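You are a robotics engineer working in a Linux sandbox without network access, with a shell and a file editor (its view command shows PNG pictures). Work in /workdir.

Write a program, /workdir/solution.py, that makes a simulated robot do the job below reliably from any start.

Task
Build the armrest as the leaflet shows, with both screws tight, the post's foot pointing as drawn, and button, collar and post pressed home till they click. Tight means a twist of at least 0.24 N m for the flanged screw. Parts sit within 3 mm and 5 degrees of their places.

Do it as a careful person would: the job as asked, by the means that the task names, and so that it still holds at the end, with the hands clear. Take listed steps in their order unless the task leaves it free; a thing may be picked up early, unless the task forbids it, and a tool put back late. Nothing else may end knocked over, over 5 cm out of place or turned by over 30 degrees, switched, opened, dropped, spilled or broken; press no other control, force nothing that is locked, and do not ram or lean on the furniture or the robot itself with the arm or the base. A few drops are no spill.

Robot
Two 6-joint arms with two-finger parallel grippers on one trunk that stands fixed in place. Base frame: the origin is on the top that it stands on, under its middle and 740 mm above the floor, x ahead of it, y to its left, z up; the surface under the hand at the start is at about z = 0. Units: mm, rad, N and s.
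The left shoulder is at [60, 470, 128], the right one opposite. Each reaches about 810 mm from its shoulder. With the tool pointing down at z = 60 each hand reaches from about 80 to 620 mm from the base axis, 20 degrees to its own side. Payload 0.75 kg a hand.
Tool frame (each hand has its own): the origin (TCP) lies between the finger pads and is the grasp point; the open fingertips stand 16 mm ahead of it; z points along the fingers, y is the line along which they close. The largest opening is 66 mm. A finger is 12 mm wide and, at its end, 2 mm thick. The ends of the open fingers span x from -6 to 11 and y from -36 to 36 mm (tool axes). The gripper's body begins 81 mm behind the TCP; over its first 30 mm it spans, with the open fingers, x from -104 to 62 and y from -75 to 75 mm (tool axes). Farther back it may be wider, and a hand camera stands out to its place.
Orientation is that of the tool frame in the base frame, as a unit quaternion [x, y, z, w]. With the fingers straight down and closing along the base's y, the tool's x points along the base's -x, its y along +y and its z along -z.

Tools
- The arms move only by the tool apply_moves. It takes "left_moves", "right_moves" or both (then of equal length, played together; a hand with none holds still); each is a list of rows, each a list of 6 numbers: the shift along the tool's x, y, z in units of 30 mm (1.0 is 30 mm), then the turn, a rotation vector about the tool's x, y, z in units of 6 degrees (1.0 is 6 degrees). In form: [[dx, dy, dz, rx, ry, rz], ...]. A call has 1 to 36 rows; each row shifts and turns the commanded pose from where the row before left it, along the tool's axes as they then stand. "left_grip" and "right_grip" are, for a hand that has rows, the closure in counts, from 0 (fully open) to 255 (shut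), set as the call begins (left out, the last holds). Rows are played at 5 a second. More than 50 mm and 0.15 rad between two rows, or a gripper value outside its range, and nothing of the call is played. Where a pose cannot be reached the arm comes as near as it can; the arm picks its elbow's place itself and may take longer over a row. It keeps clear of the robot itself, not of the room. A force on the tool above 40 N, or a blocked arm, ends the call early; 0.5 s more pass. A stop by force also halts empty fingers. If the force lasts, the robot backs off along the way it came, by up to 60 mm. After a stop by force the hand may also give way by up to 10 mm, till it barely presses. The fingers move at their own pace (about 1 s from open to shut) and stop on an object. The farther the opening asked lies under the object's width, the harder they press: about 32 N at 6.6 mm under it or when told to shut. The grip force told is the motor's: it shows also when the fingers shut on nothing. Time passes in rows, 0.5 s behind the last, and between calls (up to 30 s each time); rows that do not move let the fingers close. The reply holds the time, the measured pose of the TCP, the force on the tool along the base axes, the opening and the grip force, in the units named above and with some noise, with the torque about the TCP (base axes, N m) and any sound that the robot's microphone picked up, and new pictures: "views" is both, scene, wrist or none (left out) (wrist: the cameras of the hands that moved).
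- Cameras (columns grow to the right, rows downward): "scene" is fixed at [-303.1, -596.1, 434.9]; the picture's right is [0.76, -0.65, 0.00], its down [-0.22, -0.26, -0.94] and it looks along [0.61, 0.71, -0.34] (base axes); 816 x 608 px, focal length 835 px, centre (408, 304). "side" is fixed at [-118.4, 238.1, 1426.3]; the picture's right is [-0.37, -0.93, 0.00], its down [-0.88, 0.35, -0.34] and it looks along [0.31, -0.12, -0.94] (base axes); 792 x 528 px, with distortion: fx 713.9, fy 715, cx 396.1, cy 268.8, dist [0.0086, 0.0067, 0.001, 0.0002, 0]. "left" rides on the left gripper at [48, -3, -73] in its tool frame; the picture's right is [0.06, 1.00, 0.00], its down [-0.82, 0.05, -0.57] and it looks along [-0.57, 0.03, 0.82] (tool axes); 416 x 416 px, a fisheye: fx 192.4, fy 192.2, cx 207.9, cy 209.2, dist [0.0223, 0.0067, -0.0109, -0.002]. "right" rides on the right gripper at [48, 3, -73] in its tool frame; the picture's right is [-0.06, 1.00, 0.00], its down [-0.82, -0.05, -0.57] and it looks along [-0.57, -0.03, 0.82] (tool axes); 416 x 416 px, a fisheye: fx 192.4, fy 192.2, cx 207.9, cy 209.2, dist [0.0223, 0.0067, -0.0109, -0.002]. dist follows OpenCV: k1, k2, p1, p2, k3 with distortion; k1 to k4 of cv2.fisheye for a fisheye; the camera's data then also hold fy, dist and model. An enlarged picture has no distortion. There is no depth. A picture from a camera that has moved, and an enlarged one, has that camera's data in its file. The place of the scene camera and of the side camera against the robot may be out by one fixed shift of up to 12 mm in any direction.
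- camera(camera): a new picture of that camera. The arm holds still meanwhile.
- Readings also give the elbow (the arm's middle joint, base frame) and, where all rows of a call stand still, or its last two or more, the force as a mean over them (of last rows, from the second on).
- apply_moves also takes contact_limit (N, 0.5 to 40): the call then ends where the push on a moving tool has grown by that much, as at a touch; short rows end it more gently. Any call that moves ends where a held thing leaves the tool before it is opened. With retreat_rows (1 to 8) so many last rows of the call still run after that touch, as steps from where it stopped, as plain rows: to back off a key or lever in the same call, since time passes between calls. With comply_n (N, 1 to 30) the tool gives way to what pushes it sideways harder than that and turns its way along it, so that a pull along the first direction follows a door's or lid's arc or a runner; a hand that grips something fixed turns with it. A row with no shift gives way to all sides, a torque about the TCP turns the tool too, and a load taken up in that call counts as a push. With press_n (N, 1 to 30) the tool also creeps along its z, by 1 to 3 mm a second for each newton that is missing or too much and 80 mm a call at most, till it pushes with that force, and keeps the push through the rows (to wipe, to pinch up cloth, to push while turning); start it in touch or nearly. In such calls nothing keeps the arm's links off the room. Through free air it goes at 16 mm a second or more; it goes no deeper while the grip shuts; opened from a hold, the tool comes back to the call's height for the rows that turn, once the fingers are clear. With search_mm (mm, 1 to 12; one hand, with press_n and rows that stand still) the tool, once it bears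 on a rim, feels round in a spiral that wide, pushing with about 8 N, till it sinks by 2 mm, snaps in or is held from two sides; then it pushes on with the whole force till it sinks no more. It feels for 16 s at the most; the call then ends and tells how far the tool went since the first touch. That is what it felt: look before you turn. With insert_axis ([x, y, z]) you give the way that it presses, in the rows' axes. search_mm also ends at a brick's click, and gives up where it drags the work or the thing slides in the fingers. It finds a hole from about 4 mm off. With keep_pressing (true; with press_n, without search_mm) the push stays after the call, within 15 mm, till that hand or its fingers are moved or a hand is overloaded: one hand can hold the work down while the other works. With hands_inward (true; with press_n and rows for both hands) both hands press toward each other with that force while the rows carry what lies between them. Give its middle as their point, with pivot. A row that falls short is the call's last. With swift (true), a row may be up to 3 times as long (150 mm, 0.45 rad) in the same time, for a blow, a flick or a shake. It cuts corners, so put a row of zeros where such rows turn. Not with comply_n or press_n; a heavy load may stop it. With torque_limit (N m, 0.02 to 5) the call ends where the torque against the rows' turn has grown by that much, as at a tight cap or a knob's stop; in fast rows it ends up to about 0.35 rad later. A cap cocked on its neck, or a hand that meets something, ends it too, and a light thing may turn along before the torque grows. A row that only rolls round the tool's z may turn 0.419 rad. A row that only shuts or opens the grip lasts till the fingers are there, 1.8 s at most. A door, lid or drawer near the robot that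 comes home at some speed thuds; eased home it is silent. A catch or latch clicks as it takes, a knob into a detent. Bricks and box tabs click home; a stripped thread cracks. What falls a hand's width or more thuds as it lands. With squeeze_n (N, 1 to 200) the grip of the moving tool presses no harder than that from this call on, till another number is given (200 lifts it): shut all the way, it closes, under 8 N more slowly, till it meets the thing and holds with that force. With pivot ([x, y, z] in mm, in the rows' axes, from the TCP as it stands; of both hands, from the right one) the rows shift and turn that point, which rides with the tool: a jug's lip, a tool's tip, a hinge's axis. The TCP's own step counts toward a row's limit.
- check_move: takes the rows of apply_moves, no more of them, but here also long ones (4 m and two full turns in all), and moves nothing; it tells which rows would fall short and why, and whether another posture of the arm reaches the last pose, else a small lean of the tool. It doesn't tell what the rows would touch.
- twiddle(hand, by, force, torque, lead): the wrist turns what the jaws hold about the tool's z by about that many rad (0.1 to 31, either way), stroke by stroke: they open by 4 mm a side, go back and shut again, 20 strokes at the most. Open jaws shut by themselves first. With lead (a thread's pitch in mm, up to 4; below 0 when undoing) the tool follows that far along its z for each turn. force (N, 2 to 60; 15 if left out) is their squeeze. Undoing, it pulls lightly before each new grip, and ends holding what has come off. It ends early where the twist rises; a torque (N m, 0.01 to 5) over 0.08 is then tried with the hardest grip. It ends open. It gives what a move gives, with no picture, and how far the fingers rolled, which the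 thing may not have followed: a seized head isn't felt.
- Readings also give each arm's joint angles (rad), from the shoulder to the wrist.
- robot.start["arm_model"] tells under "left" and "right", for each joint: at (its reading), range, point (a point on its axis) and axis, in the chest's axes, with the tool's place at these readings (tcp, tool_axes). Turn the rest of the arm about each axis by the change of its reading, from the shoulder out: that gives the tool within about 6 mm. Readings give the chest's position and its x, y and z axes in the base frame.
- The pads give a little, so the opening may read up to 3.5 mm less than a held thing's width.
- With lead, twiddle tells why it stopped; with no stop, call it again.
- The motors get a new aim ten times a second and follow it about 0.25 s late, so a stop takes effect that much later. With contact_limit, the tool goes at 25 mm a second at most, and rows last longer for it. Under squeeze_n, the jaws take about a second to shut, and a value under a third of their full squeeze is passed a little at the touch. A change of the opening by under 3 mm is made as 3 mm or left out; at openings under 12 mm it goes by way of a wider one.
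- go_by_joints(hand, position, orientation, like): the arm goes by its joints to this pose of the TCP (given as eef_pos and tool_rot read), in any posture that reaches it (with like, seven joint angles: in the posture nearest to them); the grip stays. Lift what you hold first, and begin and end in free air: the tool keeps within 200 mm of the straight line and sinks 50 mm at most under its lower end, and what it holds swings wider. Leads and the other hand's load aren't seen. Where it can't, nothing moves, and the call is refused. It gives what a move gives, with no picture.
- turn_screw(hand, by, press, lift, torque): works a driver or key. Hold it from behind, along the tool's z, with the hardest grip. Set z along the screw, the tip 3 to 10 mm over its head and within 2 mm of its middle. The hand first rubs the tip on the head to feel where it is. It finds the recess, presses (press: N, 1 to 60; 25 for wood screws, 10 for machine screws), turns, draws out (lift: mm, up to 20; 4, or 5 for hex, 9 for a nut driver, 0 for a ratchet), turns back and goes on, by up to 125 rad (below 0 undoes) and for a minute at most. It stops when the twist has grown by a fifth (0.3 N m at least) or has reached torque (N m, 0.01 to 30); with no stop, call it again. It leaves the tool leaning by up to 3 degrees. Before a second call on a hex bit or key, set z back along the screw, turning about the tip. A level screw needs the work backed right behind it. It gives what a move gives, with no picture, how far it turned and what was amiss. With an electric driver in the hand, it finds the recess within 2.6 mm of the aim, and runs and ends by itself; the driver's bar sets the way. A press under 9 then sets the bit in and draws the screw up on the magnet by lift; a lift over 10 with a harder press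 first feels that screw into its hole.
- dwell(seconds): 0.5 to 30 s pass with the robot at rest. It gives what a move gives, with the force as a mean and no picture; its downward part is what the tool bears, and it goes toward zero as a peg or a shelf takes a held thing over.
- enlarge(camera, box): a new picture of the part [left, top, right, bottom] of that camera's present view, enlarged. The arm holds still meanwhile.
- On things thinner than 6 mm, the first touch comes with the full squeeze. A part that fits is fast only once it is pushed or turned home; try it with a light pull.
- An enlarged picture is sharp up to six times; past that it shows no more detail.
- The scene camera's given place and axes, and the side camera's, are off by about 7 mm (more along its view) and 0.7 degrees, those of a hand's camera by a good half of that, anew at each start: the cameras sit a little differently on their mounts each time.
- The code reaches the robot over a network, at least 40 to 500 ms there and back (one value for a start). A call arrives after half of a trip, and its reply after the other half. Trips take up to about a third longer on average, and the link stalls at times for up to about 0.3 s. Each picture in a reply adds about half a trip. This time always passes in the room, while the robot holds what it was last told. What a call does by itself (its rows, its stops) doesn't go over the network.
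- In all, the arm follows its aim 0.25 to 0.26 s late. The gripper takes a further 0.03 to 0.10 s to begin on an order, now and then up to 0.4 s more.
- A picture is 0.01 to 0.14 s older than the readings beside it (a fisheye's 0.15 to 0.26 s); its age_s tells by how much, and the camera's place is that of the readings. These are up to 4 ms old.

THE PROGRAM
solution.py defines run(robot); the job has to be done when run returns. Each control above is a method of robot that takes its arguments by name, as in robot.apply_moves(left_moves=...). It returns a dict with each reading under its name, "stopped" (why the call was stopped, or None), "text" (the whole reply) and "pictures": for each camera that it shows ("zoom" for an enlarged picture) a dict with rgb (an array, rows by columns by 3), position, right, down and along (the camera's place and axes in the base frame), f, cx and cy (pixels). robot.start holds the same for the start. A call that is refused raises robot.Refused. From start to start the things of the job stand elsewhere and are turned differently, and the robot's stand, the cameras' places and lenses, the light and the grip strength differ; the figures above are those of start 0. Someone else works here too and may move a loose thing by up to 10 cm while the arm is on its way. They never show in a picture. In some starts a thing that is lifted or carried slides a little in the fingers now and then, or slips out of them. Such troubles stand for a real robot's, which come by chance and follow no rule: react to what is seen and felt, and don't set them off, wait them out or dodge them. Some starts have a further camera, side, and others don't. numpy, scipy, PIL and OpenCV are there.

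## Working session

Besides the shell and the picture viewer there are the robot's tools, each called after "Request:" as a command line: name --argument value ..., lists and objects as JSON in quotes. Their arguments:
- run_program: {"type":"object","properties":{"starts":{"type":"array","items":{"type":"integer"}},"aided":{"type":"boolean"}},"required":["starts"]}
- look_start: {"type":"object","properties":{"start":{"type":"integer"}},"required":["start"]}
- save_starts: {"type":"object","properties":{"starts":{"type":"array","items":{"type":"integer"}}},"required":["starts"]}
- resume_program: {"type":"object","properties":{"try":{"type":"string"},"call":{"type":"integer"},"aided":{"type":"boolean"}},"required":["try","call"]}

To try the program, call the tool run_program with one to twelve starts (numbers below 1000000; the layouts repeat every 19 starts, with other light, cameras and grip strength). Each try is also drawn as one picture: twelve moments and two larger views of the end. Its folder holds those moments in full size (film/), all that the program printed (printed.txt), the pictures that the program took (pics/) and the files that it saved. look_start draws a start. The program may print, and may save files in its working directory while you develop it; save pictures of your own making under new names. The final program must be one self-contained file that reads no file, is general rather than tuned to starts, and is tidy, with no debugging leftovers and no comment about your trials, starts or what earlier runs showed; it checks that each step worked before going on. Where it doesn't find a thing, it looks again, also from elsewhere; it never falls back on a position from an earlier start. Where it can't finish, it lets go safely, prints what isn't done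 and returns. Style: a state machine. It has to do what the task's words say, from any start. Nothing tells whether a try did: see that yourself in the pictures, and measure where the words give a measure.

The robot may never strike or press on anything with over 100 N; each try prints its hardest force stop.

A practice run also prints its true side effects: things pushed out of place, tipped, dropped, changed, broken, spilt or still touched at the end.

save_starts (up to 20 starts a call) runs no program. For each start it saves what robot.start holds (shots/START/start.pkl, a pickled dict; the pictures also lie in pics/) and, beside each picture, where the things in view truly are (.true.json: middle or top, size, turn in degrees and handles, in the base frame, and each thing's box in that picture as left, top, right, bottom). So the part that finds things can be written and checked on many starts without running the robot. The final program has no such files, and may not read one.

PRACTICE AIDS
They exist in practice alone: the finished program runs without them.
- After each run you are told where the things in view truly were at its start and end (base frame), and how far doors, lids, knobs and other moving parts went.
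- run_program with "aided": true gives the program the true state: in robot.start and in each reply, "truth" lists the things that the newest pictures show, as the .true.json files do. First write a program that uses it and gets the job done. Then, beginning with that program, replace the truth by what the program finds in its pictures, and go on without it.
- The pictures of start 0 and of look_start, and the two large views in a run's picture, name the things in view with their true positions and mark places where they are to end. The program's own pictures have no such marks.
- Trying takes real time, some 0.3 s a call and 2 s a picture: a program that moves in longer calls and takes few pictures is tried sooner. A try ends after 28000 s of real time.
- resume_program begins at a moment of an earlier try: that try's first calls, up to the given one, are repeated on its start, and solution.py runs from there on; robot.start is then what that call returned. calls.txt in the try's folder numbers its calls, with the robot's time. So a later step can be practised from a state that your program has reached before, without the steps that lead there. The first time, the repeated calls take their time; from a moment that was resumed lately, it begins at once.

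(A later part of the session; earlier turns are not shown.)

```bash
cd /workdir; ls; wc -l dev/m_*.py dev/aid.py; cat solution.py
```

```text
dev
pics
runs
shots
solution.py
start0
tmp
tools_montage.py
    75 dev/m_cell.py
   186 dev/m_find.py
   104 dev/m_geom.py
   372 dev/m_hand.py
   141 dev/m_job.py
    77 dev/m_kin.py
    79 dev/m_move.py
   128 dev/m_parts.py
   199 dev/m_plan.py
   156 dev/m_screw.py
   214 dev/m_shapes.py
   202 dev/m_skill.py
   136 dev/m_stock.py
   347 dev/m_vision.py
   146 dev/m_work.py
    97 dev/aid.py
  2659 total
import sys; sys.path.insert(0,'/workdir/dev')
from aid import *
def run(robot):
    c=DevJob(Rec(robot)); b=c.robot; h=c.hands[1]
    c.jig=pose((345,35,0)); c.pad.T=c.jig.copy()
    c.park(c.hands[0]); h.take_aim()
    h.hold=inv(DRIVER.grasps[0].tool)
    def rows(aims):
        out=[]; T=h.chain.forward(h.aim)
        for a in aims:
            st,T=inv(T)@h.chain.forward(a),h.chain.forward(a); out.append(np.r_[st[:3,3]/30,np.degrees(rotvec(st[:3,:3]))/6].tolist())
        return out
    c.things=c.things[1:]
    mid=vec(0.85,0.1,1.9,math.pi/2,0,math.pi/2); e4=np.eye(6)[4]
    h.glide(list(np.linspace(h.q,mid+.3*e4,30)[1:]),40); h.send([mid+x*e4 for x in (.2,.1,0,-.1,-.2,-.3)],free=False)
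    import re
    for x,y in ((295,-100),(345,-50),(395,-100),(345,0),(295,70),(345,170)):
        for z in (58,90):
            P=None
            for span in (70,66,62,58,54,50):
                P=P or c.swing(h,vec(x,y,z),span)
                if P: break
            aims=list(np.linspace(h.aim,P[13],8)[1:])+P[14:]
            t=b.check_move(right_moves=rows(aims))['text']; m=re.search(r'row (\d+)',t)
            if m and int(m[1])>7:
                k=int(m[1])+6; q=P[k]; e,w=h.chain.links(q)[:2]; print(x,y,z,span,'fails at turn',round(span-k*span/10),'q',q.round(2).tolist(),'wrist',w.round().tolist(),t[t.find('('):][:70])
            else: print(x,y,z,span,t[:100],h.chain.links(P[-1])[1].round().tolist())
```

```bash
cd /workdir; cat dev/m_geom.py dev/m_vision.py
```

```text
import collections
import contextlib
import enum
import functools
import itertools
import math

import cv2
import numpy as np
from scipy import ndimage
from scipy.spatial.transform import Rotation

# ---------------------------------------------------------------------------
# Poses: 4 x 4 matrices, millimetres
# ---------------------------------------------------------------------------
EX, EY, EZ = np.eye(3)
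DOWN = np.diag([-1.0, 1.0, -1.0])


def vec(*values):
    return np.array(values, float)


def unit(v):
    v = np.asarray(v, float)
    return v / (np.linalg.norm(v, axis=-1, keepdims=True) + 1e-12)


def rot(rotvec):
    return cv2.Rodrigues(np.asarray(rotvec, float))[0]


def rotvec(R):
    return Rotation.from_matrix(R).as_rotvec()


def about(axis, degrees):
    return rot(unit(axis) * math.radians(degrees))


def pose(p=(0, 0, 0), R=None):
    T = np.eye(4)
    T[:3, 3] = p
    if R is not None:
        T[:3, :3] = R
    return T


def inv(T):
    return pose(-T[:3, :3].T @ T[:3, 3], T[:3, :3].T)


def apply(T, points):
    return np.asarray(points, float) @ T[:3, :3].T + T[:3, 3]


def shifted(T, shift):
    return pose(T[:3, 3] + shift, T[:3, :3])


def nudged(T, twist):
    """T shifted by twist[:3] and turned about its own origin by twist[3:], in the outer axes."""
    return pose(T[:3, 3] + twist[:3], rot(twist[3:]) @ T[:3, :3])


def gap(A, B):
    """The twist that nudges B onto A."""
    return np.r_[A[:3, 3] - B[:3, 3], rotvec(A[:3, :3] @ B[:3, :3].T)]


def apart(A, B):
    """Distance (mm) and angle (degrees) between two poses."""
    d = gap(A, B)
    return np.linalg.norm(d[:3]), math.degrees(np.linalg.norm(d[3:]))


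def angle(a, b):
    return math.degrees(math.acos(np.clip(unit(a) @ unit(b), -1, 1)))


def turn_onto(a, b):
    """The smallest rotation that takes direction a to direction b."""
    axis = np.cross(a, b)
    if np.linalg.norm(axis) < 1e-9:
        axis = np.cross(a, EX if abs(unit(a)[0]) < 0.9 else EY)
    return about(axis, angle(a, b))


def frame(z, y):
    """Axes with this z and with y as near to the given one as can be."""
    z = unit(z)
    x = unit(np.cross(y, z))
    return np.c_[x, np.cross(z, x), z]


def heading(v):
    return math.degrees(math.atan2(v[1], v[0]))


def cross(a, b):
    """np.cross for rows of vectors, without its overhead."""
    return np.stack([a[..., 1] * b[..., 2] - a[..., 2] * b[..., 1],
                     a[..., 2] * b[..., 0] - a[..., 0] * b[..., 2],
                     a[..., 0] * b[..., 1] - a[..., 1] * b[..., 0]], -1)
from m_geom import *


# ---------------------------------------------------------------------------
# Pictures, shapes and fitting a shape's edges to pictures
# ---------------------------------------------------------------------------
class View:
    """A picture and its camera. `told` is the camera's pose as given, `T` the best estimate."""

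    def __init__(self, picture):
        self.rgb = np.ascontiguousarray(picture["rgb"])
        self.height, self.width = self.rgb.shape[:2]
        axes = np.c_[picture["right"], picture["down"], picture["along"]]
        self.told = pose(picture["position"], Rotation.from_matrix(axes).as_matrix())
        self.T = self.told.copy()
        self.f = float(picture["f"])
        self.focal = vec(self.f, picture.get("fy", self.f))
        self.centre = vec(picture["cx"], picture["cy"]) - 0.5
        self.model = picture.get("model")
        self.dist = picture.get("dist")
        self.smooth = cv2.GaussianBlur(self.rgb.astype(np.float32), (0, 0), 0.7)
        self.valid = np.ones((self.height, self.width), np.uint8)
        self._edge_maps = {}
        if self.model == "fisheye":
            rows, cols = np.mgrid[:self.height, :self.width]
            radius = np.hypot(cols - self.centre[0], rows - self.centre[1])
            self.valid[radius > 0.505 * self.width] = 0

    def bend(self, theta):
        k, t2 = self.dist, theta * theta
        return theta * (1 + t2 * (k[0] + t2 * (k[1] + t2 * (k[2] + t2 * k[3]))))

    def project(self, points):
        """Pixels of points; those behind the camera land far outside."""
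        X = (np.asarray(points, float) - self.T[:3, 3]) @ self.T[:3, :3]
        if self.model == "fisheye":
            r = np.hypot(X[..., 0], X[..., 1]) + 1e-9
            theta = np.arctan2(r, X[..., 2])
            xy = X[..., :2] * (np.where(theta < 1.35, self.bend(theta), 10 * theta) / r)[..., None]
        else:
            xy = X[..., :2] / np.maximum(X[..., 2:], 1e-3)
            if self.model == "radial":
                k1, k2, p1, p2, k3 = self.dist
                x, y = xy[..., 0], xy[..., 1]
                r2 = np.minimum(x * x + y * y, 2.0)
                scale = 1 + r2 * (k1 + r2 * (k2 + r2 * k3))
                xy = np.stack([x * scale + 2 * p1 * x * y + p2 * (r2 + 2 * x * x),
                               y * scale + p1 * (r2 + 2 * y * y) + 2 * p2 * x * y], -1)
        return xy * self.focal + self.centre

    def rays(self, pixels):
        """Unit directions of pixels."""
        xy = (np.asarray(pixels, float) - self.centre) / self.focal
        if self.model == "fisheye":
            r = np.linalg.norm(xy, axis=-1, keepdims=True) + 1e-9
            theta = np.minimum(r, 1.35)
            for _ in range(5):
                theta = np.minimum(theta + r - self.bend(theta), 1.35)
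            X = np.concatenate([xy / r * np.sin(theta), np.cos(theta)], -1)
        else:
            X = unit(np.concatenate([xy, np.ones_like(xy[..., :1])], -1))
        return X @ self.T[:3, :3].T

    def on_plane(self, pixels, height):
        d = self.rays(pixels)
        return self.T[:3, 3] + d * ((height - self.T[2, 3]) / np.minimum(d[..., 2:], -1e-3))

    def edge_maps(self, blur):
        """How much the picture looks like an edge, for each of eight directions of the normal."""
        if blur not in self._edge_maps:
            gx, gy = (cv2.Sobel(self.smooth, cv2.CV_32F, *d) / 8 for d in ((1, 0), (0, 1)))
            xx, xy, yy = (gx * gx).sum(2), (gx * gy).sum(2), (gy * gy).sum(2)
            floor = (3.0 + 0.02 * self.smooth.mean(2)) ** 2
            maps = []
            for a in np.arange(8) * math.pi / 8:
                c, s = math.cos(a), math.sin(a)
                across = c * c * xx + 2 * c * s * xy + s * s * yy
                m = (np.maximum(2 * across - xx - yy, 0) / (xx + yy + floor)) ** 2 * self.valid
                m = cv2.GaussianBlur(m.astype(np.float32), (0, 0), blur)
                maps.append(m - cv2.blur(m, (int(8 * blur) | 1,) * 2) * 0.6)
            self._edge_maps[blur] = np.array(maps)
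        return self._edge_maps[blur]

    def shows(self, pixels, margin=2):
        u, v = pixels[..., 0], pixels[..., 1]
        inside = (u >= margin) & (v >= margin) & (u <= self.width - 1 - margin) & (v <= self.height - 1 - margin)
        return inside & (self.valid[np.clip(v, 0, self.height - 1).astype(int), np.clip(u, 0, self.width - 1).astype(int)] > 0)


def sample(image, pixels):
    """Bilinear values of an image at a 2-d array of pixels."""
    return cv2.remap(image, np.clip(pixels, -1e4, 1e4).astype(np.float32), None, cv2.INTER_LINEAR,
                     borderMode=cv2.BORDER_REPLICATE)


class Shape:
    """A rigid thing: points along its edges, and the boxes and cylinders that it fills."""

    def __init__(self, step=2.0):
        self.step = step
        self.rows = np.zeros((0, 13))      # point, tangent, the two faces' normals, weight
        self.limbs = []                    # upright round walls: x, y, z0, z1, both radii, weight
        self.boxes = []                    # middle, half sizes
        self.drums = []                    # x, y, radius, z0, z1

    def add(self, points, tangents, n1, n2, weight):
        parts = [np.broadcast_to(np.asarray(a, float), points.shape) for a in (points, tangents, n1, n2)]
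        self.rows = np.r_[self.rows, np.c_[np.hstack(parts), np.full(len(points), weight)]]

    def line(self, a, b, n1, n2, trim=0.0, weight=1.0):
        a, b = vec(*a), vec(*b)
        length, t = np.linalg.norm(b - a), unit(b - a)
        count = max(1, round((length - 2 * trim) / self.step))
        along = trim + (np.arange(count) + 0.5) / count * (length - 2 * trim)
        self.add(a + along[:, None] * t, t, n1, n2, weight)

    def ring(self, x, y, z, radius, up=1, out=1, weight=1.0, lean=0.0):
        """A level circle between a flat face (up or down) and a wall that faces out or in."""
        count = max(20, round(2 * math.pi * radius / self.step))
        a = (np.arange(count) + 0.5) * 2 * math.pi / count
        radial = np.c_[np.cos(a), np.sin(a), 0 * a]
        self.add(vec(x, y, z) + radius * radial, cross(EZ, radial), unit(up * EZ + lean * out * radial), out * radial, weight)

    def rectangle(self, x, y, z, a, b, up=1, out=1, trim=0.0, weight=1.0):
        """A level rectangle of half sizes a and b between a flat face and walls."""
        for s in (1, -1):
            self.line((x - a, y + s * b, z), (x + a, y + s * b, z), up * EZ, out * s * EY, trim, weight)
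            self.line((x + s * a, y - b, z), (x + s * a, y + b, z), up * EZ, out * s * EX, trim, weight)

    def solid(self, x, y, z0, z1, a, b):
        self.boxes.append((vec(x, y, (z0 + z1) / 2), vec(a, b, (z1 - z0) / 2)))

    def block(self, x, y, z0, z1, a, b, trim=0.0, weight=1.0, foot=True, inset=0.0):
        self.solid(x, y, z0, z1, a, b)
        self.rectangle(x, y, z1, a, b, 1, 1, trim, weight)
        if foot:
            self.rectangle(x, y, z0, a, b, -1, 1, trim, weight)
        for s in (1, -1):
            for t in (1, -1):
                cx, cy = x + s * (a - inset), y + t * (b - inset)
                self.line((cx, cy, z0), (cx, cy, z1), s * EX, t * EY, 0.5, weight)

    def drum(self, x, y, z0, z1, radius, weight=1.0):
        self.drums.append(vec(x, y, radius, z0, z1))
        if weight:
            self.limbs.append((x, y, z0, z1, radius, radius, weight))

    def lathe(self, profile, weight=1.0):
        """A body turned about z, given by heights and radii."""
        for (z0, r0), (z1, r1) in zip(profile, profile[1:]):
            self.drums.append(vec(0, 0, min(r0, r1), z0, z1))
            self.limbs.append((0, 0, z0, z1, r0, r1, weight))

    def ball(self):
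        """The middle and radius of a ball round all that the shape fills."""
        solids = self.boxes + [(vec(x, y, (z0 + z1) / 2), vec(r, r, (z1 - z0) / 2)) for x, y, r, z0, z1 in self.drums]
        low, high = np.min([m - h for m, h in solids], 0), np.max([m + h for m, h in solids], 0)
        return (low + high) / 2, np.linalg.norm(high - low) / 2

    def edges(self, eye):
        """Points, tangents, outward directions and weights of the edges that face the eye."""
        P, n1, n2 = self.rows[:, :3], self.rows[:, 6:9], self.rows[:, 9:12]
        sight = unit(eye - P)
        keep = np.maximum((sight * n1).sum(1), (sight * n2).sum(1)) > 0.06
        out = [np.c_[self.rows[keep, :6], (n1 + n2)[keep], self.rows[keep, 12]]]
        for x, y, z0, z1, r0, r1, weight in self.limbs:
            slope = (r1 - r0) / (z1 - z0)
            cosine = (r0 + slope * (eye[2] - z0)) / (math.hypot(eye[0] - x, eye[1] - y) + 1e-9)
            if abs(cosine) < 0.75:
                count = max(2, round(math.hypot(z1 - z0, r1 - r0) / self.step))
                along = (np.arange(count)[:, None] + 0.5) / count * (z1 - z0)
                for side in (1, -1):
                    a = math.atan2(eye[1] - y, eye[0] - x) + side * math.acos(cosine)
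                    c, s = math.cos(a), math.sin(a)
                    rows = np.tile(vec(x + r0 * c, y + r0 * s, z0, slope * c, slope * s, 1, c, s, -slope, weight), (count, 1))
                    rows[:, :3] += along * rows[:, 3:6]
                    out.append(rows)
        out = np.vstack(out)
        return out[:, :3], out[:, 3:6], out[:, 6:9], out[:, 9]

    def entry(self, eye, d, grow=-0.4):
        """After how many of the steps d each ray from the eye meets the shape (all in its own frame)."""
        d = np.where(np.abs(d) < 1e-9, 1e-9, d)
        spans = []
        for middle, half in self.boxes:
            half = np.maximum(half + grow, 0.05)
            t0, t1 = (middle - half - eye) / d, (middle + half - eye) / d
            spans.append((np.minimum(t0, t1).max(1), np.maximum(t0, t1).min(1)))
        for x, y, radius, z0, z1 in self.drums:
            o = eye[:2] - (x, y)
            a, b = (d[:, :2] ** 2).sum(1), d[:, :2] @ o
            s = np.sqrt(np.maximum(b * b - a * (o @ o - (radius + grow) ** 2), 0))
            t0, t1 = (z0 - grow - eye[2]) / d[:, 2], (z1 + grow - eye[2]) / d[:, 2]
            spans.append((np.maximum((-b - s) / a, np.minimum(t0, t1)), np.minimum((-b + s) / a, np.maximum(t0, t1))))
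        return np.min([np.where((near < far) & (far > 0), near, np.inf) for near, far in spans] + [np.full(len(d), np.inf)], 0)

    def hides(self, eye, points, grow=-0.4):
        return self.entry(eye, points - eye, grow) < 1


def seen_edges(view, shape, T, others=(), margin=2):
    """The shape's edge points that the view shows, as points, tangents, outward directions, weights."""
    eye = view.T[:3, 3]
    own_eye = apply(inv(T), eye)
    P, tangent, outward, weight = shape.edges(own_eye)
    keep = view.shows(view.project(apply(T, P)), margin)
    keep[keep] = ~shape.hides(own_eye, P[keep] + 0.5 * outward[keep])
    for other, place, grow in others:
        back = inv(place)
        keep[keep] = ~other.hides(apply(back, eye), apply(back @ T, P[keep]), grow)
    return P[keep], tangent[keep], outward[keep], weight[keep]


def edge_normals(view, P, tangent, outward):
    """Pixels of edge points and the unit normals of the edges there."""
    u = view.project(P)
    t = unit(view.project(P + 0.1 * tangent) - u)
    n = np.c_[t[:, 1], -t[:, 0]]
    flip = ((view.project(P + 0.1 * outward) - u) * n).sum(1) < 0
    n[flip] *= -1
    return u, n


def edge_steps(view, u, n, reach, count=4):
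    """The strongest colour steps along the normals, as offsets (px) and strengths."""
    offsets = np.arange(-math.ceil(reach) - 2, math.ceil(reach) + 3, 1.0)
    line = u[:, None] + offsets[None, :, None] * n[:, None]
    t = np.c_[-n[:, 1], n[:, 0]][:, None]
    profile = sum(sample(view.smooth, line + s * t) for s in (-1.2, 0, 1.2)) / 3
    step = np.linalg.norm(profile[:, 2:] - profile[:, :-2], axis=2) / (2 + 0.012 * profile[:, 1:-1].mean(2))
    a, b, c = step[:, :-2], step[:, 1:-1], step[:, 2:]
    peak = (b >= a) & (b > c) & (b > 1.6) & view.shows(line[:, 2:-2], 1)
    where = offsets[2:-2] + 0.5 * (a - c) / np.minimum(a - 2 * b + c, -1e-6)
    strength = np.where(peak, b, 0)
    order = np.argsort(-strength, 1)[:, :count]
    strength = np.take_along_axis(strength, order, 1)
    return np.where(strength > 0, np.take_along_axis(where, order, 1), 1e3), strength


class Fit:
    """A fitted pose with its covariance, the share of edges that were found, and their number."""

    def __init__(self, T, cov=None, share=0.0, count=0, rms=9.0):
        self.T, self.share, self.count, self.rms = T, share, count, rms
        self.cov = np.eye(6) * 1e4 if cov is None else cov
        self.score = 0.0

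    @property
    def p(self):
        return self.T[:3, 3]


def carried(offset):
    """Maps a body's twist at its origin to its twist at a point this far from there."""
    lever = np.eye(6)
    lever[:3, 3:] = cross(np.eye(3), np.asarray(offset, float)).T
    return lever


def spread(shift, turn, axes=np.eye(3), offset=(0, 0, 0)):
    """Information matrix for standard deviations in mm and degrees along the given axes, at a point of a body."""
    info = np.zeros((6, 6))
    info[:3, :3] = axes @ np.diag(1 / (np.ones(3) * shift) ** 2) @ axes.T
    info[3:, 3:] = axes @ np.diag(1 / np.radians(np.ones(3) * turn) ** 2) @ axes.T
    return carried(offset).T @ info @ carried(offset)


def pixel_jacobian(view, P, origin):
    """Change of the pixels of points per twist about the origin: N x 2 x 6."""
    u = view.project(P)
    J = np.stack([(view.project(P + 0.01 * e) - u) / 0.01 for e in np.eye(3)], -1)
    return np.concatenate([J, cross((P - origin)[:, None], J)], -1)


def fit_shape(views, shape, start, prior, others=(), reach=(8, 4, 2.5), centre=None, swell=0.2):
    """Moves a shape from its start pose till its edges lie on the pictures' edges.

    `prior` is the information matrix of the pose about `centre` (by default the start). All edges
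    together may lie about `swell` mm farther out or in, so that a size alone tells little of a distance."""
    centre = start if centre is None else centre
    T, result, grown = start.copy(), Fit(start), 0.0
    for radius in reach:
        data = []
        for view in views:
            P, tangent, outward, weight = seen_edges(view, shape, T, others)
            if len(P):
                u, n = edge_normals(view, apply(T, P), tangent @ T[:3, :3].T, outward @ T[:3, :3].T)
                data.append((view, P, u, n, weight) + edge_steps(view, u, n, radius))
        if not data:
            return Fit(start)
        for scale in np.geomspace(radius, max(0.35 * radius, 1.1), 4):
            H, g = np.pad(prior, (0, 1)), np.r_[prior @ gap(centre, T), -grown / swell ** 2]
            H[6, 6] = swell ** -2
            residuals, weights = [], []
            for view, P, u, n, weight, offset, strength in data:
                W = apply(T, P)
                J = np.einsum("ni,nij->nj", n, pixel_jacobian(view, W, T[:3, 3]))
                J = np.c_[J, np.linalg.norm(J[:, :3], axis=1)]
                r = offset - (((view.project(W) - u) * n).sum(1) + grown * J[:, 6])[:, None]
                trust = strength / (strength + 8)
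                best = np.argmax(trust * np.exp(-0.5 * (r / scale) ** 2) - 1e-9 * np.abs(r), 1)[:, None]
                r, trust = np.take_along_axis(r, best, 1)[:, 0], np.take_along_axis(trust, best, 1)[:, 0]
                w = weight * trust * np.clip(1 - (r / (1.5 * scale)) ** 2, 0, 1) ** 2
                w = w * min(1.0, 120 / len(P)) / (0.45 * scale) ** 2
                H += (J.T * w) @ J
                g += (J.T * w) @ np.where(w > 0, r, 0)
                residuals.append(r)
                weights.append(weight)
            step = np.linalg.solve(H, g)
            T, grown = nudged(T, step[:6]), np.clip(grown + step[6], -2 * swell, 2 * swell)
        r, w = np.concatenate(residuals), np.concatenate(weights)
        good = np.abs(r) < 1.2
        result = Fit(T, np.linalg.inv(H)[:6, :6], (w * good).sum() / w.sum(), int(good.sum()),
                     float(np.sqrt(np.mean(r[good] ** 2))) if good.any() else 9.0)
    return result


def shift_scores(view, u, n, weight, reach, blur=1.5):
    """Mean edge likeness of edge points for every shift of the picture within the reach."""
    maps = np.pad(view.edge_maps(blur), ((0, 0), (reach, reach + 1), (reach, reach + 1)))
    bins = np.round(np.arctan2(n[:, 1], n[:, 0]) / (math.pi / 8)).astype(int) % 8
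    size = 2 * reach + 1
    score = np.zeros((size, size), np.float32)
    for (col, row), k, w in zip(np.round(u).astype(int), bins, weight):
        score += w * maps[k, row:row + size, col:col + size]
    return score / max(weight.sum(), 1e-9)


def search_shape(view, shape, T, reach, others=(), turns=(0,), axis=None, blur=1.5, limit=500):
    """Coarse search: swings the shape round the camera and turns it about an axis through it."""
    eye, best = view.T[:3, 3], (-1.0, T)
    P, tangent, outward, weight = seen_edges(view, shape, T, others)
    if len(P) < 8:
        return best
    every = len(P) // limit + 1
    P, tangent, outward, weight = P[::every], tangent[::every], outward[::every], weight[::every]
    middle = apply(T, P).mean(0)
    for degrees in turns:
        turned = pose(middle, about(middle - eye if axis is None else axis, degrees)) @ pose(-middle) @ T
        u, n = edge_normals(view, apply(turned, P), tangent @ turned[:3, :3].T, outward @ turned[:3, :3].T)
        keep = view.shows(u, 0)
        score = shift_scores(view, u[keep], n[keep], weight[keep], reach, blur) * keep.mean()
        row, col = np.unravel_index(np.argmax(score), score.shape)
        if score[row, col] > best[0]:
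            moved = view.rays(view.project(middle) + (col - reach, row - reach))
            best = (float(score[row, col]), pose(eye, turn_onto(middle - eye, moved)) @ pose(-eye) @ turned)
    return best
```

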